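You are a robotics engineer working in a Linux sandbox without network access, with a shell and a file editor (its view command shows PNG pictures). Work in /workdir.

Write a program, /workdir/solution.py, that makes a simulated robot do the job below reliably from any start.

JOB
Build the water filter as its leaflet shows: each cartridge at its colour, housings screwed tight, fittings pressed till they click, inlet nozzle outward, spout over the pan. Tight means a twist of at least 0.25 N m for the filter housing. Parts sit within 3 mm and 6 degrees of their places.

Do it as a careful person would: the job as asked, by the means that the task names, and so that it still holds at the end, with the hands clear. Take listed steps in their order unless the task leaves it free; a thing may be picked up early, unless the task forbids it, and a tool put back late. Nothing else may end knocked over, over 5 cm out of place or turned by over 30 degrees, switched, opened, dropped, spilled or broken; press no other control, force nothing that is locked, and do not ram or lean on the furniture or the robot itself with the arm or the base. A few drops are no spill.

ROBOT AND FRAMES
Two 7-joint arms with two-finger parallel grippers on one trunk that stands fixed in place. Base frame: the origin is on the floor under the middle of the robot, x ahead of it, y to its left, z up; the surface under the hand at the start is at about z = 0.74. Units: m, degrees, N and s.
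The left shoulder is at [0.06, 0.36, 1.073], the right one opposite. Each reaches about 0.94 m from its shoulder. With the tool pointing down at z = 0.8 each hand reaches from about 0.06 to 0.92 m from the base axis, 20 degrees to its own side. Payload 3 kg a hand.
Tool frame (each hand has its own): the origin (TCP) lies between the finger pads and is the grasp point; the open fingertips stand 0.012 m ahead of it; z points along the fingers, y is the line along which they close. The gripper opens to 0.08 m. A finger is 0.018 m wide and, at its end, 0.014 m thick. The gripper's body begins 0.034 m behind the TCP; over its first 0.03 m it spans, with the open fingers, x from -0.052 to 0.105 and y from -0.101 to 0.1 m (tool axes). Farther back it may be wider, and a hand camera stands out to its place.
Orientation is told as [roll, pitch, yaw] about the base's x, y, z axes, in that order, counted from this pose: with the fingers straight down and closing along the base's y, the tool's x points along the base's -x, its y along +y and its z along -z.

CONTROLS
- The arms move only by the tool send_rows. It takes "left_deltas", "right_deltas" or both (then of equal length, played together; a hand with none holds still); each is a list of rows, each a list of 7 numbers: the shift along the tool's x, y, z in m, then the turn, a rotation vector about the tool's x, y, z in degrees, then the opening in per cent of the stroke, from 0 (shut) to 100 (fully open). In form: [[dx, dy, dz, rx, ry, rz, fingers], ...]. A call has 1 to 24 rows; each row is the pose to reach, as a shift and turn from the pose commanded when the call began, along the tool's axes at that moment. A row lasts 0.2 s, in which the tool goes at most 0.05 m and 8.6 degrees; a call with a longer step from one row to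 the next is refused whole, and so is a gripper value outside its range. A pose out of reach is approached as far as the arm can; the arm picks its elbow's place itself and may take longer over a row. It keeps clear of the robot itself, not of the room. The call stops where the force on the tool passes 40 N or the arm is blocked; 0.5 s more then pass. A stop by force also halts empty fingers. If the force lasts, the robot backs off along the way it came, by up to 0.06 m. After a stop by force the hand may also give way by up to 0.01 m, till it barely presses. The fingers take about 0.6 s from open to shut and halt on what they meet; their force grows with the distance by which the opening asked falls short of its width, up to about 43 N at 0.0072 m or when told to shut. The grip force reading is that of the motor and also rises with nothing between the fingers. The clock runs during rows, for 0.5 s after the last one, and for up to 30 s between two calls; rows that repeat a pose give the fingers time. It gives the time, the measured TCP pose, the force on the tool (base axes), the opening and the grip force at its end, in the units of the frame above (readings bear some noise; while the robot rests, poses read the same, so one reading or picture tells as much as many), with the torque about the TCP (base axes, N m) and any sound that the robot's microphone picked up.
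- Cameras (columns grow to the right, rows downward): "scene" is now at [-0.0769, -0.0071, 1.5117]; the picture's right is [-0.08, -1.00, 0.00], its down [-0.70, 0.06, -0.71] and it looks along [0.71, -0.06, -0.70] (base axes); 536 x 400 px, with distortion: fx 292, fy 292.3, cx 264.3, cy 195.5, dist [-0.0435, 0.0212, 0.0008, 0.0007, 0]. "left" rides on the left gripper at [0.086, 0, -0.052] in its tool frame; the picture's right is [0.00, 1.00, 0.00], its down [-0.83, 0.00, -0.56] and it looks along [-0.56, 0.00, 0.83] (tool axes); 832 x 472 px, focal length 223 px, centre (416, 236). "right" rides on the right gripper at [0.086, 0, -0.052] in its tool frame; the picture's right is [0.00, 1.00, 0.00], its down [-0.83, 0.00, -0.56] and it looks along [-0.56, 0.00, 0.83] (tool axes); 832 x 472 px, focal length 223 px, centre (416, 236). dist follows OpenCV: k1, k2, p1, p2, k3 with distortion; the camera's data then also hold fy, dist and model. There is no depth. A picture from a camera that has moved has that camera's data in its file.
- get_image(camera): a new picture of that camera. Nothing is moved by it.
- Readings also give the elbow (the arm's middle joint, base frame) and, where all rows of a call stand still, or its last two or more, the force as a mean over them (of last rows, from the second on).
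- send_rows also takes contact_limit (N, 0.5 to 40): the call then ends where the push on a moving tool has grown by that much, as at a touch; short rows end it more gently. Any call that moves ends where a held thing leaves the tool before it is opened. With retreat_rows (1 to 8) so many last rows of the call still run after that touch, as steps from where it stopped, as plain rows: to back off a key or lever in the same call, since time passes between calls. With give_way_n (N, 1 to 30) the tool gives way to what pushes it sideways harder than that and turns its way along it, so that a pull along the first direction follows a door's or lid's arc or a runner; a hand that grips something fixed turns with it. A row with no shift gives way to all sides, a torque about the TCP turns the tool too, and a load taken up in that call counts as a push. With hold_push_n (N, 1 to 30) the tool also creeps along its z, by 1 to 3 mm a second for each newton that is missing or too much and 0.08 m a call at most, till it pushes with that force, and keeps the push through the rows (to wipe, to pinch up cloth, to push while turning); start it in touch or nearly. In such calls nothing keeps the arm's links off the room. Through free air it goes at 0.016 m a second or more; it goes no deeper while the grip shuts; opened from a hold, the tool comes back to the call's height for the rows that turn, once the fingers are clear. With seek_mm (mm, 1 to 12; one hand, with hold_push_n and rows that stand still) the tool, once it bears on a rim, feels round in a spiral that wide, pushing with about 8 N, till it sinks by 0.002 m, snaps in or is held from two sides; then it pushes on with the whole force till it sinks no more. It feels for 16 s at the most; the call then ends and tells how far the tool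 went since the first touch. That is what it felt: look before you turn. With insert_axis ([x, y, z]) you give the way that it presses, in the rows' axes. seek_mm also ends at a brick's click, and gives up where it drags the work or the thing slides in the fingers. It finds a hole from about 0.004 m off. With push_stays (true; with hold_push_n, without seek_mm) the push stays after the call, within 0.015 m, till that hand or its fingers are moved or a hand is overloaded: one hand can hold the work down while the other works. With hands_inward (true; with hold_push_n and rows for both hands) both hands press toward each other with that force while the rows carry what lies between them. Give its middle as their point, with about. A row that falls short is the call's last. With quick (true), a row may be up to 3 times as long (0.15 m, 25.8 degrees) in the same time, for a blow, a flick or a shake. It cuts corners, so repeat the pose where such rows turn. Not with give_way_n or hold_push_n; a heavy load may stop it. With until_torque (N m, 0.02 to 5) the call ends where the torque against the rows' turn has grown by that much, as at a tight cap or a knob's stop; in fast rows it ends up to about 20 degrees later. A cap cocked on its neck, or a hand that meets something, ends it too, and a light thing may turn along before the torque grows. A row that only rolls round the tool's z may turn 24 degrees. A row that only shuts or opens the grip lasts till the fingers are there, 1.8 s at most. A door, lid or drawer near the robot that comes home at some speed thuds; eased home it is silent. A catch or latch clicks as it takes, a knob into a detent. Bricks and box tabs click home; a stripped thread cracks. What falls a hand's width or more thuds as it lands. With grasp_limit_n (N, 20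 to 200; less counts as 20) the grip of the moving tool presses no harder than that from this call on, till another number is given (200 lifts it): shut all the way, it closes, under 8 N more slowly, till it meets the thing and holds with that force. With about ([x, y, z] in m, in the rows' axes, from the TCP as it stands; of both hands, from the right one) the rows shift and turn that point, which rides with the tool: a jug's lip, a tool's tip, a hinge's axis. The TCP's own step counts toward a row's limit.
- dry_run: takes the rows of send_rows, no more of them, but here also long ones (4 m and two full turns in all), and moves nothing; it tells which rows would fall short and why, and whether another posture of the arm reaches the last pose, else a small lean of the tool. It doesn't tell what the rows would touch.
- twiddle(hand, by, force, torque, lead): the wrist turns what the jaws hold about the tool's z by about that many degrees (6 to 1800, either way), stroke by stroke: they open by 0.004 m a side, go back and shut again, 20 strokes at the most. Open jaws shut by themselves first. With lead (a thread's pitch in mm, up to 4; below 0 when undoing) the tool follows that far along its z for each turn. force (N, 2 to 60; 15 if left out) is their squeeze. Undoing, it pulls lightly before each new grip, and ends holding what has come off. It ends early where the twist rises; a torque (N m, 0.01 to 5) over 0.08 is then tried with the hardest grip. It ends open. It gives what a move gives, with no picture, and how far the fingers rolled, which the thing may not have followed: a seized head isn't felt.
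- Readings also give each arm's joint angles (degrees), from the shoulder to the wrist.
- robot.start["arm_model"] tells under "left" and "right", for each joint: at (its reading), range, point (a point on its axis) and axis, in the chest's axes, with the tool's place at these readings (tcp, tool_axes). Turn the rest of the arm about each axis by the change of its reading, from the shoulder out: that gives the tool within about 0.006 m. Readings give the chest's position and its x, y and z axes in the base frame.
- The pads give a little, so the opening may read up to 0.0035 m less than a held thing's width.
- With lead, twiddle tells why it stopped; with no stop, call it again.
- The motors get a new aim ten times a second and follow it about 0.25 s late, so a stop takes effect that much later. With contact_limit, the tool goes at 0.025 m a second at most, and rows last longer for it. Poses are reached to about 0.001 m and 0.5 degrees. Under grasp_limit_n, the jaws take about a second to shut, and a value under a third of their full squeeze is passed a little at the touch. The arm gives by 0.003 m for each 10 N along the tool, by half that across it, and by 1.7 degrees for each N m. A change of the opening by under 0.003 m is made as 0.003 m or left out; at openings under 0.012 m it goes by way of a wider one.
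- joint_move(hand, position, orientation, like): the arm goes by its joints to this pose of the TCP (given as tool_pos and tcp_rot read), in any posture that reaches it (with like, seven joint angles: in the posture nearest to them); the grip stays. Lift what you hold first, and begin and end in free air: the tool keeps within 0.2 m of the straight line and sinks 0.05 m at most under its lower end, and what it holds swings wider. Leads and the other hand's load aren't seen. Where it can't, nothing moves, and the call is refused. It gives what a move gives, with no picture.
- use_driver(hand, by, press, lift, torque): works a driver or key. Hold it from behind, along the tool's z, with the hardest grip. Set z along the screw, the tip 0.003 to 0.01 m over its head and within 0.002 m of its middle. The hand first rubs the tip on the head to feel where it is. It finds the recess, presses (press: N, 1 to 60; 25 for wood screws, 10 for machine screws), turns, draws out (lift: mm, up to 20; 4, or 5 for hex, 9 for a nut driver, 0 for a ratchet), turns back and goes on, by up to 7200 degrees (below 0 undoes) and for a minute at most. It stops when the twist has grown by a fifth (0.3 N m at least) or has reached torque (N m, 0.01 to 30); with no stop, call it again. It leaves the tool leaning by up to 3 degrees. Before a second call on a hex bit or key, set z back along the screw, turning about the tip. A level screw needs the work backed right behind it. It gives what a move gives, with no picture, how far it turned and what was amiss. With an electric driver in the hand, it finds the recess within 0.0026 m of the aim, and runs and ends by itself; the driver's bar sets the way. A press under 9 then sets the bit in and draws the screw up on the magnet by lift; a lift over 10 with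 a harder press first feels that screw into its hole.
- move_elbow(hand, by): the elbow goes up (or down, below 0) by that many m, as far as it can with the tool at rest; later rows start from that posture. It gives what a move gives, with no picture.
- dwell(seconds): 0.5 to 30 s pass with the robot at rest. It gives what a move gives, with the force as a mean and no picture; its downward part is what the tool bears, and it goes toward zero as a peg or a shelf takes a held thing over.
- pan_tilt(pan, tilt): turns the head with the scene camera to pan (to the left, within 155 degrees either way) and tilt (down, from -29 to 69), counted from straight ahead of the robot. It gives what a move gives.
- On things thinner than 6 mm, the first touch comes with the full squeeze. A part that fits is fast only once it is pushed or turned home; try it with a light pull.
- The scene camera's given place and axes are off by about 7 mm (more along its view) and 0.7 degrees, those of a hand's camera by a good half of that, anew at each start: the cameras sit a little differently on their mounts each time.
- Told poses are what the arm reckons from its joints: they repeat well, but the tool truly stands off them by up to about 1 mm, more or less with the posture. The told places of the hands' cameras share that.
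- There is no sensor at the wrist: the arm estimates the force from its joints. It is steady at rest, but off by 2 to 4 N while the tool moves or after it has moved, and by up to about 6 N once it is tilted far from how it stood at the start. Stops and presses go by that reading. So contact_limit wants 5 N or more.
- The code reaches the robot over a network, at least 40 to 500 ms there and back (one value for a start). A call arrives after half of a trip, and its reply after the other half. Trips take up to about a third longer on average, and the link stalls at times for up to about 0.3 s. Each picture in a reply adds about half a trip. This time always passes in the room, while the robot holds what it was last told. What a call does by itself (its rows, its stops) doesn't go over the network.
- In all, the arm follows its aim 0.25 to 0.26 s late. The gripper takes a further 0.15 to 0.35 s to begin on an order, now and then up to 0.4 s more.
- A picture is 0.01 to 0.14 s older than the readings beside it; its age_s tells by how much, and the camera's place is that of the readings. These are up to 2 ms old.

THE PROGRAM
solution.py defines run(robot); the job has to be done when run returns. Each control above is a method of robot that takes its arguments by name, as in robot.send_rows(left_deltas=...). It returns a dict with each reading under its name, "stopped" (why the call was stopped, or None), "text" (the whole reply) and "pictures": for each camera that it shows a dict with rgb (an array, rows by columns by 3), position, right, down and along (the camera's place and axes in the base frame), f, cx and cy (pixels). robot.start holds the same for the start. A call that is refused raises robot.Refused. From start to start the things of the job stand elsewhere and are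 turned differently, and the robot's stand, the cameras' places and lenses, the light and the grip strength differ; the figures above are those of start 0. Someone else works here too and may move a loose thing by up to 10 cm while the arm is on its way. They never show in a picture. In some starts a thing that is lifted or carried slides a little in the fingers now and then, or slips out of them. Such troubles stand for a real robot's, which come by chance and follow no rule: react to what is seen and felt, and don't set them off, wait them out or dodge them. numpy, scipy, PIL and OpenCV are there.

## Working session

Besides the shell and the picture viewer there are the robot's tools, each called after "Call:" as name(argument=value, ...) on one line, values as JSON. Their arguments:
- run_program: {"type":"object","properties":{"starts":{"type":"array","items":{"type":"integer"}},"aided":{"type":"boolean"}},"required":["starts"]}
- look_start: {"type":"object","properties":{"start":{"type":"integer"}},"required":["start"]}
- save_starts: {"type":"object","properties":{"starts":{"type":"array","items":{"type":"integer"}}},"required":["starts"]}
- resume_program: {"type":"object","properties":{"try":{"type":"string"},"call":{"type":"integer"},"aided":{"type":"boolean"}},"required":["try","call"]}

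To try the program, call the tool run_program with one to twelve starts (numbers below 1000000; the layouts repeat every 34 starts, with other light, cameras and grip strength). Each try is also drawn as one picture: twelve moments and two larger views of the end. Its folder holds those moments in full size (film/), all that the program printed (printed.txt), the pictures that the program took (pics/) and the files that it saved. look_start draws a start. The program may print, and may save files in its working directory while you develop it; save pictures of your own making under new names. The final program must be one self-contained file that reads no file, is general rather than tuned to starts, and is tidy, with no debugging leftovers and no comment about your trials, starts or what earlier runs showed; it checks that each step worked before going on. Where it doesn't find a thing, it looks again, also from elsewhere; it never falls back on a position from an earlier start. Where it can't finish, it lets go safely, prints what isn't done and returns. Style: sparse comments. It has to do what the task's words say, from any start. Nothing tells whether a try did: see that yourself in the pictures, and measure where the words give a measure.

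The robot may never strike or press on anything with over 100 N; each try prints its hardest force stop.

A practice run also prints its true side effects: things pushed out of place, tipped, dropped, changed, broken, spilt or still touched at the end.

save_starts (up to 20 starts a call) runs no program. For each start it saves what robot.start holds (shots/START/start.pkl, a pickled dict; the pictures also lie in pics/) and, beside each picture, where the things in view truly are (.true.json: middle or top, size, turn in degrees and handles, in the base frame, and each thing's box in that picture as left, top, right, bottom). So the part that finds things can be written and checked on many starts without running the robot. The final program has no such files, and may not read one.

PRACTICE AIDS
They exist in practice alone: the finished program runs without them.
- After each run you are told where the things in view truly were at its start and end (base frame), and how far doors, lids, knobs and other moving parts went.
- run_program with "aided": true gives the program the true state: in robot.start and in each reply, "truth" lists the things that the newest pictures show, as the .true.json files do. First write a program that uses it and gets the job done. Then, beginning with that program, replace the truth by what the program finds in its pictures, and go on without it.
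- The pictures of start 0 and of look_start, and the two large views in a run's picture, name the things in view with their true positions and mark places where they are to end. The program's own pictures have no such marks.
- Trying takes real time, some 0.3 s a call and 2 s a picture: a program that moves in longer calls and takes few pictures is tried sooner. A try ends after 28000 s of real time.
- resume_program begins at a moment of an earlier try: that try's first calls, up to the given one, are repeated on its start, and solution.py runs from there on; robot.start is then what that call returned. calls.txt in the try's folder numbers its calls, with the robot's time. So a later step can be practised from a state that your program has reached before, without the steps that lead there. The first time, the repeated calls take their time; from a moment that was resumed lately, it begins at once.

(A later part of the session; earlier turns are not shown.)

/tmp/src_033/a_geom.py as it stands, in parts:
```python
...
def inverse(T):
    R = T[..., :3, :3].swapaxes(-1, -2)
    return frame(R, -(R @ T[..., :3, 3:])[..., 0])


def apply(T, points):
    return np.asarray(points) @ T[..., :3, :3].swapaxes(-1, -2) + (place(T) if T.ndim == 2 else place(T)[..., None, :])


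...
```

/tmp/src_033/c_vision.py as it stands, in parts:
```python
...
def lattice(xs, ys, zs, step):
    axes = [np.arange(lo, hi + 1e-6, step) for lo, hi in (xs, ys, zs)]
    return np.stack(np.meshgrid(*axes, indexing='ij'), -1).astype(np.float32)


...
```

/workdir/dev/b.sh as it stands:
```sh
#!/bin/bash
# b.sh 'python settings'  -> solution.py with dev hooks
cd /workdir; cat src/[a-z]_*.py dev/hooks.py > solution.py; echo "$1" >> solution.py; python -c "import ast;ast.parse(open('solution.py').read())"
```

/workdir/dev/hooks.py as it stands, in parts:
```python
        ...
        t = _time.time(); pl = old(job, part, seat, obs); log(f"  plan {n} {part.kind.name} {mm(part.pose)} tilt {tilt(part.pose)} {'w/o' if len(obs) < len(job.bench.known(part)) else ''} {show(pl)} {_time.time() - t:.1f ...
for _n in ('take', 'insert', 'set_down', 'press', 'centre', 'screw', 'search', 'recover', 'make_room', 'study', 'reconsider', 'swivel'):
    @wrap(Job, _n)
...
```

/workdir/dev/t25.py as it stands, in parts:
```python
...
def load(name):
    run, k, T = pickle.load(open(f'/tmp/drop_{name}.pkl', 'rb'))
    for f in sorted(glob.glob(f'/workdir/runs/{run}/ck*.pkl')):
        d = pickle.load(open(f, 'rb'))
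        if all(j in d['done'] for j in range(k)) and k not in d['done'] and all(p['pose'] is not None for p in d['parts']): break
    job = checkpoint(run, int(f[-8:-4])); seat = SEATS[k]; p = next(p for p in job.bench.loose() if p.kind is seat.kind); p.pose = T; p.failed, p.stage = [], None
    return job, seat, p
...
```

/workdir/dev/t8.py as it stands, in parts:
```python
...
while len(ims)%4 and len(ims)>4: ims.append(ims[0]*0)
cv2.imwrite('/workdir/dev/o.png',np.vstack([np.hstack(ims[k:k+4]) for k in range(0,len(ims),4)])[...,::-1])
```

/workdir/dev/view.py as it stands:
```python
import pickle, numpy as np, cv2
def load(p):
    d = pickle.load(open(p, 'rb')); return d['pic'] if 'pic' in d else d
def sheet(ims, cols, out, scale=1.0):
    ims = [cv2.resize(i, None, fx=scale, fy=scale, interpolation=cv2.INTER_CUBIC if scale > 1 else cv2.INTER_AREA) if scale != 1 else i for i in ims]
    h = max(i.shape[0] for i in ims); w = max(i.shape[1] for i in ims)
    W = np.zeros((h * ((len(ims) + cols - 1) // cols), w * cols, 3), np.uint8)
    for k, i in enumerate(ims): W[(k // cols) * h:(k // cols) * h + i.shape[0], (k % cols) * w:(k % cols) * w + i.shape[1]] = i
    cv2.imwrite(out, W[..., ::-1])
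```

Call:
resume_program(try="032_start21", call=1213)

```text
start 21: the program ran to its end; ended at 2456 s after 1 calls; force stops 0; side effects: none; picture: runs/034_start21/film.png
truly, at the start (base frame, m): sealing ring middle [0.583, 0.485, 0.76], turned -90.0 degrees; sediment cartridge middle [0.689, 0.428, 0.796], turned 144.0 degrees; sealing ring middle [0.583, 0.395, 0.76], turned -90.0 degrees; carbon cartridge middle [0.693, 0.366, 0.796], turned -30.0 degrees; sealing ring middle [0.678, -0.22, 0.76], turned -90.0 degrees; mineral cartridge middle [0.694, 0.517, 0.796], turned -91.0 degrees; inlet sieve middle [0.63, -0.288, 0.749], turned 33.0 degrees; drip pan middle [0.573, -0.095, 0.758], turned -144.0 degrees; drip grid middle [0.553, -0.2, 0.761], turned -127.0 degrees; spout collar middle [0.763, -0.185, 0.762], turned -90.0 degrees; filter housing middle [0.796, 0.538, 0.775], turned -47.0 degrees; filter housing middle [0.765, 0.422, 0.809], turned -90.0 degrees; filter housing middle [0.765, 0.334, 0.809], turned -90.0 degrees; link tube middle [0.825, 0.089, 0.752], turned -42.0 degrees; link tube middle [0.744, 0.147, 0.756], turned -53.0 degrees; inlet elbow middle [0.766, -0.26, 0.76], turned -73.0 degrees
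truly, at the end (base frame, m): sealing ring middle [0.583, 0.485, 0.76], turned -90.0 degrees; sediment cartridge middle [0.689, 0.428, 0.796], turned 144.0 degrees; sealing ring middle [0.583, 0.395, 0.76], turned -90.0 degrees; carbon cartridge middle [0.693, 0.366, 0.796], turned -30.0 degrees; sealing ring middle [0.678, -0.22, 0.76], turned -90.0 degrees; mineral cartridge middle [0.694, 0.517, 0.796], turned -91.0 degrees; inlet sieve middle [0.578, 0.296, 0.792], turned 109.0 degrees; drip pan middle [0.573, -0.095, 0.758], turned -144.0 degrees; drip grid middle [0.553, -0.2, 0.761], turned -127.0 degrees; spout collar middle [0.763, -0.185, 0.762], turned -90.0 degrees; filter housing middle [0.796, 0.538, 0.775], turned -169.0 degrees; filter housing middle [0.765, 0.422, 0.809], turned -90.0 degrees; filter housing middle [0.467, 0.446, 0.8], turned -87.0 degrees; link tube middle [0.578, 0.238, 0.798], turned 90.0 degrees; link tube middle [0.578, 0.172, 0.799], turned 90.0 degrees; inlet elbow middle [0.578, 0.304, 0.799], turned -92.0 degrees
cut short
```

```bash
cd /workdir; dev/b.sh 'RESUME="/workdir/runs/032_start21/ck1213.pkl"; STOP=6
@wrap(Job, "build")
def _(old, job):
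    job.relatch(SEATS[3]); log("clicks", [a.clicks for a in job.arms]); old(job)'
```

```text
(no output)
```

Call:
resume_program(try="032_start21", call=1213)

```text
start 21: the program ran to its end; ended at 2522 s after 37 calls; force stops 0; side effects: none; picture: runs/035_start21/film.png
truly, at the start (base frame, m): sealing ring middle [0.583, 0.485, 0.76], turned -90.0 degrees; sediment cartridge middle [0.689, 0.428, 0.796], turned 144.0 degrees; sealing ring middle [0.583, 0.395, 0.76], turned -90.0 degrees; carbon cartridge middle [0.693, 0.366, 0.796], turned -30.0 degrees; sealing ring middle [0.678, -0.22, 0.76], turned -90.0 degrees; mineral cartridge middle [0.694, 0.517, 0.796], turned -91.0 degrees; inlet sieve middle [0.63, -0.288, 0.749], turned 33.0 degrees; drip pan middle [0.573, -0.095, 0.758], turned -144.0 degrees; drip grid middle [0.553, -0.2, 0.761], turned -127.0 degrees; spout collar middle [0.763, -0.185, 0.762], turned -90.0 degrees; filter housing middle [0.796, 0.538, 0.775], turned -47.0 degrees; filter housing middle [0.765, 0.422, 0.809], turned -90.0 degrees; filter housing middle [0.765, 0.334, 0.809], turned -90.0 degrees; link tube middle [0.825, 0.089, 0.752], turned -42.0 degrees; link tube middle [0.744, 0.147, 0.756], turned -53.0 degrees; inlet elbow middle [0.766, -0.26, 0.76], turned -73.0 degrees
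truly, at the end (base frame, m): sealing ring middle [0.583, 0.485, 0.76], turned -90.0 degrees; sediment cartridge middle [0.689, 0.428, 0.796], turned 144.0 degrees; sealing ring middle [0.583, 0.395, 0.76], turned -90.0 degrees; carbon cartridge middle [0.693, 0.366, 0.796], turned -30.0 degrees; sealing ring middle [0.678, -0.22, 0.76], turned -90.0 degrees; mineral cartridge middle [0.694, 0.517, 0.796], turned -91.0 degrees; drip pan middle [0.573, -0.095, 0.758], turned -144.0 degrees; drip grid middle [0.553, -0.2, 0.761], turned -127.0 degrees; spout collar middle [0.763, -0.185, 0.762], turned -90.0 degrees; filter housing middle [0.796, 0.538, 0.775], turned -176.0 degrees; filter housing middle [0.765, 0.422, 0.809], turned -90.0 degrees; filter housing middle [0.467, 0.446, 0.8], turned -87.0 degrees; link tube middle [0.578, 0.237, 0.798], turned 90.0 degrees; link tube middle [0.578, 0.171, 0.798], turned 90.0 degrees; inlet elbow middle [0.579, 0.304, 0.799], turned -92.0 degrees; flush stopper middle [0.578, 0.121, 0.795], turned -44.0 degrees
cut short
```

```bash
cd /workdir; W=150 dev/lg.sh 035_start21 3 | head -40; cat src/c_vision.py | head -c 26000
```

```text
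MISSING [] [c1213 t0 r0 u1]
 PRESS flush stopper [c1213 t0 r0 u1]
   register [ 0.2 -0. ] -0.0 n 1709 e 0.79
   lower 20 N -> 1.1 clicks 3 xy [ 0.3 -0.4]
   lower 27 N -> 1.1 clicks 3 xy [ 0.5 -0.6]
   lower 34 N -> 1.0 clicks 3 xy [0.  0.3]
 PRESS tap valve [c1226 t2479.8 r25 u1]
   register [ 0.2 -0.1] -0.6 n 1671 e 0.79
   lower 20 N -> -0.5 clicks 3 xy [0.1 0. ]
   lower 27 N -> -0.5 clicks 3 xy [-0.  0.]
   lower 34 N -> -0.5 clicks 3 xy [ 0.4 -0.2]
 PRESS link tube [c1238 t2504.4 r56 u1]
   register [0.5 0.1] -0.6 n 1653 e 0.74
   lower 20 N -> 0.6 clicks 4 xy [ 0.2 -0.5]
clicks [4, 1]
== spout collar (45.0 -135.0 784.0) [c1249 t2520.0 r70 u2]
 RECOVER  [c1249 t2520.0 r70 u2]
CUT SHORT
END [c1250 t2521.6 r71 u2]


# Seeing. Colours are told by warmth, greenness and brightness, as logarithms: their means, then their spreads.

TINTS = {'table': (0.5, -0.02, 4.2, 0.14, 0.025, 0.4), 'board': (0.54, 0.06, 4.7, 0.09, 0.025, 0.45),
         'pale': (-0.01, 0, 5.1, 0.035, 0.015, 0.3), 'grey': (-0.03, 0, 4.3, 0.05, 0.02, 0.4),
         'white': (0.12, 0, 5.0, 0.08, 0.02, 0.35), 'black': (0.15, 0.003, 3.55, 0.19, 0.03, 0.32),
         'blue': (-0.72, 0.08, 4.3, 0.2, 0.05, 0.5), 'red': (1.25, -0.37, 4.0, 0.22, 0.07, 0.5),
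         'orange': (1.1, -0.02, 4.3, 0.16, 0.05, 0.45), 'brass': (1.45, 0.36, 4.1, 0.3, 0.07, 0.7),
         'shade': (0.3, 0.015, 4.6, 0.08, 0.02, 0.3), 'metal': (0.1, 0, 4.8, 0.13, 0.03, 0.55), 'clear': (-0.08, 0.02, 4.2, 0.2, 0.04, 0.5)}
NEAR = 0.13
COLOUR = {name: k for k, name in enumerate([*TINTS, 'any'])}


def likelihood(tints, colour):
    warm, green, bright, *spreads = TINTS[colour]
    across = tints[..., 1] - tints[..., 0] * (green / warm)
    misses = (tints[..., 0] - warm, across, tints[..., 2] - bright)
    return (1 + sum((miss / s) ** 2 for miss, s in zip(misses, spreads)) / 5) ** -4 / float(np.prod(spreads))


def sample(image, pixels):
    flat = pixels.reshape(len(pixels), -1, 2).astype(np.float32)
    return cv2.remap(image, flat, None, cv2.INTER_LINEAR, borderMode=cv2.BORDER_REPLICATE).reshape(*pixels.shape[:-1], 3)


class View:
    """A picture of a hand camera."""

    def __init__(self, arm, picture):
        self.arm, self.rgb, self.tool, self.gap = arm, picture['rgb'], arm.told, arm.gap
        self.lens = np.array([[picture['f'], 0, picture['cx'] - 0.5], [0, picture['f'], picture['cy'] - 0.5], [0, 0, 1]])
        self.size = np.array(self.rgb.shape[1::-1])

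    @property
    def pose(self):
        return self.arm.anchor @ self.tool @ self.arm.mount

    def pixels(self, points):
        """Where points in the camera's own frame show."""
        return (points @ self.lens.T)[..., :2] / np.maximum(points[..., 2:], 1e-3)

    def project(self, points):
        return self.pixels(apply(inverse(self.pose), points))

    def hand(self):
        return moved(self.arm.anchor @ self.tool, fingers(self.gap) + [PALM[1], PALM_IN_VIEW])

    def bounds(self, corners):
        """The pixel bounds of a box, as (left, top), (right, bottom)."""
        q = apply(inverse(self.pose), corners)
        front, back = q[q[:, 2] > 0.005], q[q[:, 2] <= 0.005]
        if not len(front):
            return np.zeros((2, 2), int)
        cut = front[:, None] + (back - front[:, None]) * (front[:, None, 2:] - 0.005) / (front[:, None, 2:] - back[:, 2:])
        pixels = self.pixels(np.vstack([front, cut.reshape(-1, 3)]))
        return np.clip([pixels.min(0), pixels.max(0) + 2], 0, self.size).astype(int)

    def render(self, solids, lo, hi):
        """Depth and colour of the solids between two pixels."""
        pose = self.pose
        grid = np.dstack(np.broadcast_arrays(np.arange(lo[0], hi[0]), np.arange(lo[1], hi[1])[:, None], 1))
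        rays = grid @ (pose[:3, :3] @ np.linalg.inv(self.lens)).T
        depth, colour = np.full(grid.shape[:2], 9.0), np.full(grid.shape[:2], COLOUR['any'])
        for solid in solids:
            a, b = np.clip(self.bounds(solid.corners()), lo, hi) - lo
            if (b > a).all():
                area = np.s_[a[1]:b[1], a[0]:b[0]]
                hit = solid.cast(place(pose), rays[area])
                colour[area][hit < depth[area]] = COLOUR[solid.colour]
                depth[area] = np.minimum(depth[area], hit)
        return depth, colour


class Window:
    """Part of a view, set against what is known to be there."""

    def __init__(self, view, known, centre=None, radius=0.0):
        self.view, self.pose = view, view.pose
        self.lo, self.hi = np.zeros(2, int), view.size
        if centre is not None:
            self.lo, self.hi = view.bounds(Solid(shift(centre), [radius] * 3, '').corners())
        self.empty = (self.hi - self.lo < 4).any()
        if self.empty:
            return
        self.smooth = cv2.GaussianBlur(view.rgb[self.lo[1]:self.hi[1], self.lo[0]:self.hi[0]].astype(np.float32), (0, 0), 0.7)
        self.depth, self.behind = view.render(known + view.hand(), self.lo, self.hi)
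        self.free = ndimage.minimum_filter(self.depth, 3) + 0.003
        self.free[[0, -1]] = self.free[:, [0, -1]] = 0
        self.maps = {}

    def tints(self):
        r, g, b = np.moveaxis(np.log(self.smooth * self.view.arm.balance.astype(np.float32) + 6), -1, 0)
        return np.dstack([r - b, g - (r + b) / 2, (r + g + b) / 3])

    def evidence(self, colour):
        """From -1 to 1: how much better the colour explains each pixel than the known things do."""
        if not self.maps:
            tints = self.tints()
            each = np.array([likelihood(tints, name) for name in TINTS])
            each = np.concatenate([each, 3 * each.mean(0)[None]])
            known = ndimage.maximum_filter(np.take_along_axis(each, self.behind[None], 0)[0], 1)
            self.maps = {'tints': tints, 'known': known + 0.03 * each[-1]}
        if colour not in self.maps:
            chance = likelihood(self.maps['tints'], colour)
            if colour in ('white', 'metal'):
                chance += 0.4 * likelihood(self.maps['tints'], 'shade')
            self.maps[colour] = np.clip(np.log(chance / self.maps['known']) / 1.5, {'metal': -0.4, 'white': -0.7}.get(colour, -1), 1)
        return self.maps[colour]

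    def index(self, pixels):
        inside = np.clip(pixels - self.lo + 0.5, 0, self.hi - self.lo - 1).astype(np.int32)
        return inside[..., 1] * self.depth.shape[1] + inside[..., 0]

    def shows(self, points):
        q = apply(inverse(self.pose), points)
        return (q[..., 2] > 0.02) & (q[..., 2] < self.free.take(self.index(self.view.pixels(q))))

    def agreement(self, kind, poses):
        """For each pose of a part: the evidence summed over its pixels, and how many pixels those are."""
        relative = (inverse(self.pose) @ poses).astype(np.float32)
        eye = place(inverse(relative)).astype(np.float32)
        q = apply(relative, kind.points)
        index = self.index(self.view.pixels(q))
        area = np.maximum(eye @ kind.areas.T - (kind.areas * kind.points).sum(1), 0) * self.view.lens[0, 0] ** 2
        area *= kind.open_to[(eye @ DIRECTIONS.T).argmax(1)] * (q[..., 2] > 0.02) * (q[..., 2] < self.free.take(index))
        area /= np.maximum(q[..., 2], 0.02) ** 3
        total = sum((self.evidence(c).take(index[:, kind.colours == c]) * area[:, kind.colours == c]).sum(1)
                    for c in np.unique(kind.colours))
        return total, area.sum(1)

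    def edges(self, solids, relative, reach):
        """Visible outline points of the solids, their normals in the picture, and the offset and strength of the edge there.

        Offsets count in pixels, or in larger units where a point is very near; the normals are shortened to match.
        """
        eye = place(inverse(relative))
        step = max(0.001, norm(eye - np.mean([place(s.pose) for s in solids], 0)) / 110)
        points, along = (np.vstack(x) for x in zip(*[s.outline(eye, step) for s in solids]))
        keep = self.shows(apply(self.pose @ relative, points))
        points, along = points[keep], along[keep]
        keep = (cast(solids, eye, points - eye, 1e-4) > 0.999) & (distance(solids, points) > -1e-4)
        beside = np.cross(unit(points - eye), along) * 4e-4
        left, right = (cast(solids, eye, points + s * beside - eye) for s in (-1, 1))
        keep &= np.abs(np.minimum(left, 9) + np.minimum(right, 9) - 2) * norm(points - eye) > 2e-4
        points, along = points[keep], along[keep]
        if not len(points):
            return points, np.zeros((0, 2)), np.zeros(0), np.zeros(0)
        pixels = self.view.pixels(apply(relative, points))
        tangent = unit(self.view.pixels(apply(relative, points + along * 1e-4)) - pixels)
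        normal, scale = tangent[:, ::-1] * (-1, 1), np.clip(NEAR / apply(relative, points)[:, 2:], 1, 4)
        steps = np.arange(-reach - 0.75, reach + 0.8, 0.25)
        line = (pixels - self.lo)[:, None] + (normal * scale)[:, None] * steps[:, None]
        profile = sum(sample(self.smooth, line + tangent[:, None] * t) for t in (-1, 0, 1)) / 3
        slope = norm(profile[:, 4:] - profile[:, :-4])
        peaks = slope[:, 1:-1] * (slope[:, 1:-1] >= np.maximum(slope[:, 2:], slope[:, :-2]))
        k, rows = (peaks * np.exp(-(steps[3:-3] / reach) ** 2 / 2)).argmax(1), np.arange(len(points))
        a, b, c = (slope[rows, k + i] for i in range(3))
        offset = steps[k + 3] + np.clip((c - a) / (8 * (2 * b - a - c) + 1e-6), -0.2, 0.2)
        contrast = peaks[rows, k] / np.clip(profile.mean((1, 2)) / 110, 0.5, 1)
        return points, normal / scale, offset, np.clip((contrast - 3) / 15, 0, 1)


def align(pairs, relative, spread, reaches):
    """The numbers x, of about that spread, that lay outlines on edges, and the share of each outline that has an edge.

    Each pair is a window and some solids; relative(x) gives their poses in the cameras' frames.
    """
    x, spread = np.zeros(len(spread)), np.array(spread)
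    for reach in reaches:
        poses = relative(x * spread)
        slopes = np.array([relative((x + 1e-3 * e) * spread) - poses for e in np.eye(len(x))]) / 1e-3
        rows = []
        for k, (window, solids) in enumerate(pairs):
            points, normal, offset, strength = window.edges(solids, poses[k], reach)
            q, dq = apply(poses[k], points), apply(slopes[:, k], points)
            flow = (dq[..., :2] - dq[..., 2:] * q[:, :2] / q[:, 2:]) / q[:, 2:] * window.view.lens[0, 0]
            rows.append(((flow * normal).sum(2).T, offset, strength))
        J, offset, strength = (np.concatenate(column) for column in zip(*rows))
        step = np.zeros(len(x))
        for _ in range(6):
            weight = 0.4 * strength / (1 + ((offset - J @ step) * 3 / reach) ** 2)
            step = np.linalg.solve(J.T @ (J * weight[:, None]) + np.eye(len(x)), J.T @ (weight * offset) - x)
        x += step
    return x * spread, np.minimum(2 * strength, 1) * np.exp(-((offset - J @ step) / 0.8) ** 2)


def orientations(n):
    """Random turns: mostly as a part stands or lies, some quite free."""
    tilt = RANDOM.choice([0, 90, 180], n, p=[0.35, 0.6, 0.05]) + RANDOM.normal(0, 1, n) * RANDOM.choice([1, 12, 45], n)
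    roll = RANDOM.choice([0, 90, 180, 270], n) + RANDOM.normal(0, 1, n) * RANDOM.choice([1, 15], n)
    return turn(Z, RANDOM.uniform(0, 360, n)) @ turn(Y, tilt) @ turn(Z, roll)


def mismatch(kind, a, b):
    """How far apart two poses of a part are: in m, and in degrees of a turn that shows."""
    R = (inverse(a) @ b)[..., :3, :3]
    tilt = angle(R[..., 2], Z)
    if kind.ends:
        tilt = np.minimum(tilt, 180 - tilt)
    twist = angle(R[..., 0], X) if kind.turns else 0
    return norm(place(a) - place(b)), np.maximum(tilt, np.minimum(twist, 180 - twist) if kind.turns == 2 else twist)


class Sighting:
    """A pose of a part, with how well its colours fill its shape and what share of its outline lies on edges."""

    def __init__(self, search, pose, matches):
        total, self.seen = search.agreement(pose[None])[:, 0]
        self.pose, self.merit, self.matches, self.lead = pose, search.merit(pose[None])[0], matches, 1
        self.fill, self.edges = total / (self.seen + 0.05), matches.sum() / (len(matches) + 5)
        self.quality = (self.edges + min(self.fill, 0.4) / 4) * (self.merit > -0.15) * (self.seen > 0.3 * len(search.windows))


class Search:
    """Looks for one kind of part near one place, in several views."""

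    def __init__(self, kind, views, known, centre, reach, loose=True):
        self.kind, radius = kind, reach + kind.radius
        windows = [w for w in (Window(view, known, centre, radius) for view in views) if not w.empty]
        shares = np.array([w.shows(centre + DIRECTIONS[::4] * kind.radius * 0.6).mean() for w in windows])
        scales = np.array([w.view.lens[0, 0] / max(0.06, apply(inverse(w.pose), centre)[2]) for w in windows])
        chosen = [k for k in np.argsort(-shares * scales)[:7] if shares[k] > 0.1]
        self.windows, self.sizes = [windows[k] for k in chosen], norm(kind.areas).sum() / 4 * scales[chosen] ** 2
        self.supports = [s for s in known if s.distance(centre) < radius] + ROOM[:1] if loose else []
        self.probes = kind.cloud.points[::len(kind.cloud.points) // 80 + 1]

    def agreement(self, poses):
        return sum(np.array(w.agreement(self.kind, poses)) / size for w, size in zip(self.windows, self.sizes))

    def merit(self, poses):
        merit = self.agreement(poses)[0] / len(self.windows)
        if self.supports:
            gap = distance(self.supports, apply(poses, self.probes)).min(1)
            merit -= 40 * np.maximum(abs(gap - 0.0005) - 0.002, 0)
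        return merit

    def climb(self, poses, size, doubt=lambda poses: 0):
        """Better poses by trial and error, the best first."""
        merit = self.merit(poses) - doubt(poses)
        for keep, scale in ((48, 1), (32, 0.7), (20, 0.5), (12, 0.4), (8, 0.3), (6, 0.2), (6, 0.12), (6, 0.08)):
            best = np.argsort(-merit)[:keep]
            poses, merit = poses[best], merit[best]
            n = max(10, min(60, 300 // len(best)))
            parents = np.repeat(poses, n, 0)
            steps = RANDOM.normal(0, size * scale, (len(parents), 6)) * (RANDOM.random((len(parents), 6)) < 0.55)
            pivots = apply(parents, self.kind.points[RANDOM.integers(len(self.kind.points), size=(len(parents), 1))])[:, 0]
            trials = shift(steps[:, :3]) @ about(pivots, spin(steps[:, 3:] * 1.5 / self.kind.radius)) @ parents
            merits = (self.merit(trials) - doubt(trials)).reshape(-1, n)
            best, better = merits.argmax(1) + np.arange(len(poses)) * n, merits.max(1) > merit
            poses[better], merit[better] = trials[best[better]], merits.max(1)[better]
        return poses[np.argsort(-merit)]

    def refine(self, pose, spread=(0.003,) * 3 + (0.15,) * 3, axes=SAME, reaches=(3, 2.5, 2, 1.5, 1.5), pivot=SAME):
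        """Fit the outline; the spread of the pose counts along the given axes, at the pivot. Each view may be a little off."""
        cameras = inverse(np.array([w.pose for w in self.windows]))
        posed = lambda x: nudge(pose @ pivot, (x[:6].reshape(2, 3) @ axes[:3, :3].T).ravel()) @ inverse(pivot)
        play = [0.0004 if len(cameras) > 1 else 1e-6] * 3 * len(cameras)
        x, matches = align([(w, self.kind.seen) for w in self.windows],
                           lambda x: cameras @ shift(x[6:].reshape(-1, 3)) @ posed(x), [*spread, *play], reaches)
        return Sighting(self, posed(x), matches)

    def rivals(self, pose):
        """The same part in the same place, but the other way round."""
        flips = [turn(axis, 180) for axis in (X, Y, Z)[:3 if self.kind.turns == 1 else 2 if self.kind.turns else 1]]
        poses = [pose @ flip for flip in flips * (not self.kind.ends) + [turn(Z, 90)] * (self.kind.turns == 2)]
        rounds = [end @ turn(Z, np.arange(0, 360, 10)) for end in (pose, pose @ flips[0])] * (self.kind is ELBOW)
        return poses + [turned[self.merit(turned).argmax()] for turned in rounds]

    def settled(self, pose):
        """The nearest pose in which the part stands or lies flat on what is under it."""
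        pose = self.kind.levelled(pose)
        drop = cast(self.supports, apply(pose, self.probes) + Z * 0.01, -Z).min() - 0.01
        return shift(0, 0, -np.clip(drop, -0.01, 0.01)) @ pose

    def at_home(self, pose, home):
        """The fit with the part on its stand, turned about as in that pose. The spout sags toward its arch there."""
        pose = frame(self.kind.levelled(pose)[:3, :3], place(home))
        if self.kind is not SPOUT:
            return self.refine(pose, (0.002, 0.002, 2e-5, 3e-4, 3e-4, 0.1), reaches=(4, 3, 2.5, 2, 1.5, 1.5))
        pivot = shift(0, 0, 0.016 - SPOUT.middle)
        starts = pose @ turn(Z, np.arange(-32, 33, 8)) @ pivot @ turn(Y, -2.2) @ inverse(pivot)
        fits = [self.refine(start, (6e-4, 6e-4, 2e-5, 0.012, 0.012, 0.1), reaches=(4, 3, 2, 1.5), pivot=pivot) for start in starts]
        return max(fits, key=lambda found: found.edges + found.fill / 4 - 0.002 * mismatch(SPOUT, pose, found.pose)[1])

    def rested(self, found):
        """The fit with the part set down on its stand or on what is under it, if that looks about as good."""
        flat = self.kind.levelled(found.pose)
        askew = mismatch(self.kind, flat, found.pose)[1]
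        for home in self.kind.homes:
            if askew < 20 and abs(flat[2, 2]) > 0.9 and norm(place(flat) - place(home)) < 0.02 * (self.kind.turns or 0.2):
                other = self.at_home(flat, home)
                if other.edges > found.edges - 0.15:
                    return other
        alone = sum(s.distance(apply(found.pose, self.probes)).min() < 0.003 for s in self.supports) < 2
        sight = np.mean([unit(place(flat) - place(window.pose)) for window in self.windows], 0)
        sight = np.r_[sight[:2] / max(-sight[2], 0.5), -1]
        for pose, level in [(flat, True)] * int(askew < 20) + [(found.pose, False)]:
            drop = cast(self.supports, apply(pose, self.kind.cloud.points) + Z * 0.004, -Z).min() - 0.004
            if -0.0035 < drop < (0.008 if level else 0.0035):
                spread = (0.003, 0.003, 2e-5, *[3e-4 if level else 0.02] * 2, 0.1)
                fits = [self.refine(shift(way * drop) @ pose, spread, reaches=(2.5, 2, 1.5)) for way in [-Z, sight][:1 + (drop > 0.002)]]
                other = max(fits, key=lambda fit: fit.edges)
                if other.edges > found.edges - (0.2 if alone else 0.12 if askew < 5 or not level else 0.03):
                    return other
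        return found

    def scores(self, found, given=(), trust=0.0):
        most = max(len(f.matches) for f in found) + 5
        return [f.merit + 1.5 * (f.matches - 0.3).sum() / most + self.kind.upright * (f.pose[2, 2] > 0.7) +
                sum((0.08 + trust) * (askew < 25) - 6 * min(off, 0.02) for off, askew in (mismatch(self.kind, pose, f.pose) for pose in given))
                for f in found]

    def best(self, starts, given=(), trust=0.0):
        """The best fit from the given poses, which have that head start, and from many rough ones; with its lead over other ways of lying."""
        if not self.windows:
            return None
        picks = list(given)
        for pose in self.climb(starts, min(0.006, self.kind.radius / 4)) if len(starts) else ():
            if all(np.any(np.array(mismatch(self.kind, pose, other)) > (0.003, 15)) for other in picks):
                picks.append(pose)
        found = [self.refine(pose) for pose in picks[:len(given) + 3]]
        leader = lambda: found[np.argmax(self.scores(found, given, trust))]
        if leader().edges < 0.22:
            return leader()
        found.append(self.refine(self.settled(leader().pose)))
        for rival in self.rivals(leader().pose):
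            found += [self.refine(pose) for pose in (rival, self.climb(rival[None], 0.003)[0])]
        if leader().edges < 0.5:
            found.append(self.refine(self.climb(leader().pose @ spin(RANDOM.normal(0, 0.3, (300, 3))), 0.003)[0]))
        for step in (X, -X, Y, -Y) if leader().edges < 0.65 else ():
            found.append(self.refine(self.settled(leader().pose @ shift(step * min(0.003, self.kind.radius / 10)))))
        best, scores = leader(), self.scores(found, given, trust)
        others = [score for score, f in zip(scores, found) if mismatch(self.kind, best.pose, f.pose)[1] > 30]
        best.lead = max(scores) - max(others + [max(scores) - 1])
        return best

    def around(self, seed):
        """Rough poses that put some point of the key colour at the seed."""
        points = self.kind.points[self.kind.colours == self.kind.key]
        n = 1500 if self.kind.radius < 0.03 else 3000
        points = points[RANDOM.integers(len(points), size=(n, 2))].mean(1)
        return shift(seed + RANDOM.normal(0, 0.002, (n, 3))) @ orientations(n) @ shift(-points)


def hot_spots(windows, colour, grid, count):
    """Places on a grid where most views show an unexplained colour."""
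    total, seen = np.zeros((2, *grid.shape[:3]), np.float32)
    for window in windows:
        q = apply(inverse(window.pose).astype(np.float32), grid)
        index = window.index(window.view.pixels(q))
        shown = (q[..., 2] > 0.02) & (q[..., 2] < window.free.take(index))
        total += shown * window.evidence(colour).take(index)
        seen += shown
    heat = ndimage.gaussian_filter(np.maximum(total / (seen + 1) - 0.2, 0), 1)
    peaks = (heat == ndimage.maximum_filter(heat, 7)) & (heat > 0.015)
    return grid[peaks][np.argsort(-heat[peaks])[:count]]


def lattice(xs, ys, zs, step):
    axes = [np.arange(lo, hi + 1e-6, step) for lo, hi in (xs, ys, zs)]
    return np.stack(np.meshgrid(*axes, indexing='ij'), -1).astype(np.float32)


def find_base(views):
    """Where the filter's base stands, roughly, by matching its plan with the views laid flat; and how well it matches."""
    ground = lattice((0.25, 1.05), (-0.6, 0.6), (0.782, 0.782), 0.002)[:, :, 0]
    total, count = 0, 1e-3
    for view in views:
        window, points = Window(view, []), apply(view.arm.anchor, ground)
        shown = window.shows(points)[..., None]
        total, count = total + shown * sample(window.tints(), view.project(points)), count + shown
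    flat = (np.where(count > 0.5, total / count, TINTS['table'][:3]) * (1, 1, 0.4)).astype(np.float32)
    solids, found = BOARD[:1] + SLAB[1:] + SOCKETS + MOUNTS + LABELS, []
    above = lattice((-0.09, 0.09), (-0.2, 0.2), (1, 1), 0.002)[:, :, 0]
    for yaw in range(-20, 21, 2):
        top = np.argmin([s.moved(turn(Z, yaw)).cast(above, -Z) for s in solids], 0)
        plan = np.array([TINTS[s.colour][:3] for s in solids])[top] * (1, 1, 0.4)
        _, match, _, (column, row) = cv2.minMaxLoc(cv2.matchTemplate(flat, plan.astype(np.float32), cv2.TM_CCOEFF_NORMED))
        found.append((shift(*(ground[row, column] - above[0, 0])[:2], 0) @ turn(Z, yaw), match))
    return max(found, key=lambda f: f[1])


def calibrate(arm, views):
    """Set the camera's mount, its colour balance and the arm's anchor from views of the finger pads and of the base.

    It gives the share of their outlines that lie on edges.
    """
    still = copy.copy(views[0])
    still.hand, still.rgb = list, np.mean([view.rgb for view in views], 0)
    grip = Kind('pads', pads(still.gap))
    rest = still.tool @ shift(0, 0, grip.middle)
    found = arm.anchor @ rest
    still.rgb *= 34 / np.percentile(Window(still, [], place(found), grip.radius).smooth, 1, axis=(0, 1))
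    search = Search(grip, [still], [], place(found), 0.02, loose=False)
    for size in (0.005, 0.002, 0.0007):
        trials = found @ shift(RANDOM.normal(0, size, (1500, 3)))
        found = trials[search.merit(trials).argmax()]
    mount = arm.mount = shift(0, 0, grip.middle) @ inverse(found) @ still.pose

    base = find_base(views)[0]
    arm.anchor = inverse(base)
    pairs = [(Window(still, []), grip.solids)] * 4 + [(Window(v, SLAB + MOUNTS), SOCKETS + LABELS) for v in views]
    tools = inverse(np.array([window.view.tool for window, _ in pairs]))
    mounted = lambda x: shift(x[:3]) @ spin(x[3:6]) @ mount
    stood = lambda x: base @ shift(x[6:9]) @ spin(Z * x[9])
    things = lambda x: np.array([rest] * 4 + [stood(x) @ shift(play) for play in x[10:].reshape(-1, 3)])
    spread = [0.002] * 3 + [0.012] * 3 + [0.005] * 3 + [0.02] + [0.0002] * 3 * len(views)
    x, edges = align(pairs, lambda x: inverse(mounted(x)) @ tools @ things(x), spread, (6, 5, 4, 3, 3, 2, 2, 1.5, 1.5))
    arm.mount, arm.anchor, arm.datum = mounted(x), inverse(stood(x)), inverse(stood(x))

    bare = lattice((-0.035, -0.012), (-0.07, 0.15), (0.785, 0.785), 0.005).reshape(-1, 3)
    pale = np.vstack([sample(w.smooth, w.view.project(bare))[w.shows(bare)] for w, _ in pairs[4:]])
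    arm.balance = 1 / np.median(pale / pale.mean(1, keepdims=True), 0)
    return edges.mean()
```

```bash
cd /workdir
sed -n 1,25p dev/lib.py | cut -c1-200; grep -n "^LABELS" -A2 src/b_models.py
```

```text
import glob, pickle, os, time, sys
for _f in sorted(glob.glob('/workdir/src/[a-z]_*.py')): exec(compile(open(_f).read(), _f, 'exec'))
from view import sheet, load
np.set_printoptions(precision=3, suppress=True, linewidth=200)
CAM = frame(np.array([[0, 1, 0], [-0.8265, 0, -0.563], [-0.563, 0, 0.8265]]).T, (0.086, 0, -0.052))
class FakeArm:
    def __init__(s, side): s.side = side; s.mount = CAM; s.anchor = SAME; s.gap = 0.08; s.balance = np.ones(3)
def campose(P):
    u, _, v = np.linalg.svd(np.c_[P['right'], P['down'], P['along']]); return frame(u @ v, P['position'])
def toolpose(r, side): return frame(Rotation.from_euler('xyz', r[side + '_tcp_rot'], degrees=True).as_matrix(), r[side + '_tool_pos']) @ DOWN
def mkview(arm, d, fix=SAME):
    arm.gap = d.get('gap', 0.08); arm.told = d['pose'] if 'pose' in d else fix @ campose(d['pic']) @ inverse(CAM)
    v = View(arm, d['pic']); v.target = d.get('target'); return v
def cal(arm, views, key):
    f = f'/workdir/dev/cache/cal{key}.pkl'
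    if not os.path.exists(f):
        e = calibrate(arm, views); pickle.dump((arm.mount, arm.anchor, arm.balance, e), open(f, 'wb'))
    arm.mount, arm.anchor, arm.balance, arm.e = pickle.load(open(f, 'rb'))
def session(s):
    d = f'/workdir/runs/007_start{s}'; st = pickle.load(open(d + '/start.pkl', 'rb')); out = {}
    for c in 'LR':
        arm = FakeArm(c)
        for f in sorted(glob.glob(f'{d}/{c}_*.pkl'), key=lambda f: f[-7:]): out.setdefault(f.split('_')[-2], []).append(mkview(arm, pickle.load(open(f, 'rb'))))
        cal(arm, [v for v in out['base'] if v.arm is arm], f's{s}{c}')
    for t in st['truth']: t['p'] = np.array(t['centre']) - place(st['S'])
21:LABELS = [block((-5.75, 5.75), (y - 27.5, y + 27.5), (779.9, 780.3), colour)
22-          for (_, y), colour in zip(BOSSES, ('white', 'black', 'orange'))]
23-SLAB = [block((-81, 81), (-176, 176), (749, 779), 'any'), block((-79, 79), (-174, 174), (770, 780), 'pale')]
```

```bash
cd /workdir; cat > dev/labels.py <<'E'
from lib import *
seen={}
for d in sorted(glob.glob('/workdir/runs/03[0-3]_*'))[::-1]:
    lay=int(d.split('start')[1])%34
    if lay in seen: continue
    best=None
    for n in range(11,16):
        try: v=pickle.load(open(f'{d}/v{n:03d}.pkl','rb'))
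        except Exception: continue
    for n in (1,2,6,7):
        v=pickle.load(open(f'{d}/v{n:03d}.pkl','rb')); later=[pickle.load(open(f'{d}/v{k:03d}.pkl','rb')) for k in range(11,60)]
        c=next((x for x in later if x['side']==v['side']),None)
        if c is None: continue
        rgb=cv2.imdecode(v['png'],1); pose=c['anchor']@v['tool']@c['mount']
        g=lattice((-0.012,0.012),(-0.08,0.16),(0.78,0.78),0.001)[::-1,::-1,0]
        q=apply(inverse(pose),g); px=(q@v['lens'].T); px=(px[...,:2]/px[...,2:]).astype(np.float32)
        best=cv2.remap(rgb,px,None,cv2.INTER_LINEAR); break
    seen[lay]=best
rows=[np.vstack([cv2.putText(np.pad(seen[k],((0,3),(30,0),(0,0))),str(k),(0,18),0,0.5,(255,255,255)) if k in seen else np.zeros((28,271,3),np.uint8) for k in range(a,a+12)]) for a in (0,12,24)]
from PIL import Image; Image.fromarray(np.hstack(rows)).save('/workdir/dev/o.png'); print(sorted(set(range(34))-set(seen)))
E
dev/py dev/labels.py
```

```text
[]
```

View /workdir/dev/o.png

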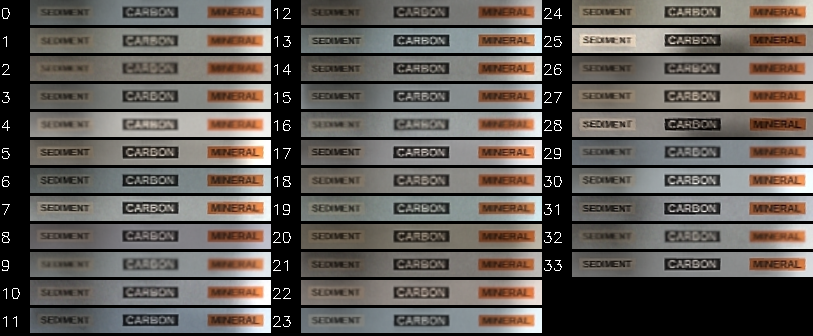

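```bash
cd /workdir; sed -i "s/for _n in ('take', 'insert', 'set_down', 'press',/for _n in ('take', 'insert', 'set_down', 'press',/" dev/hooks.py; dev/b.sh 'TROUBLES=22'; rm -rf /tmp/src_036; cp -r src /tmp/src_036
```

```text
(no output)
```

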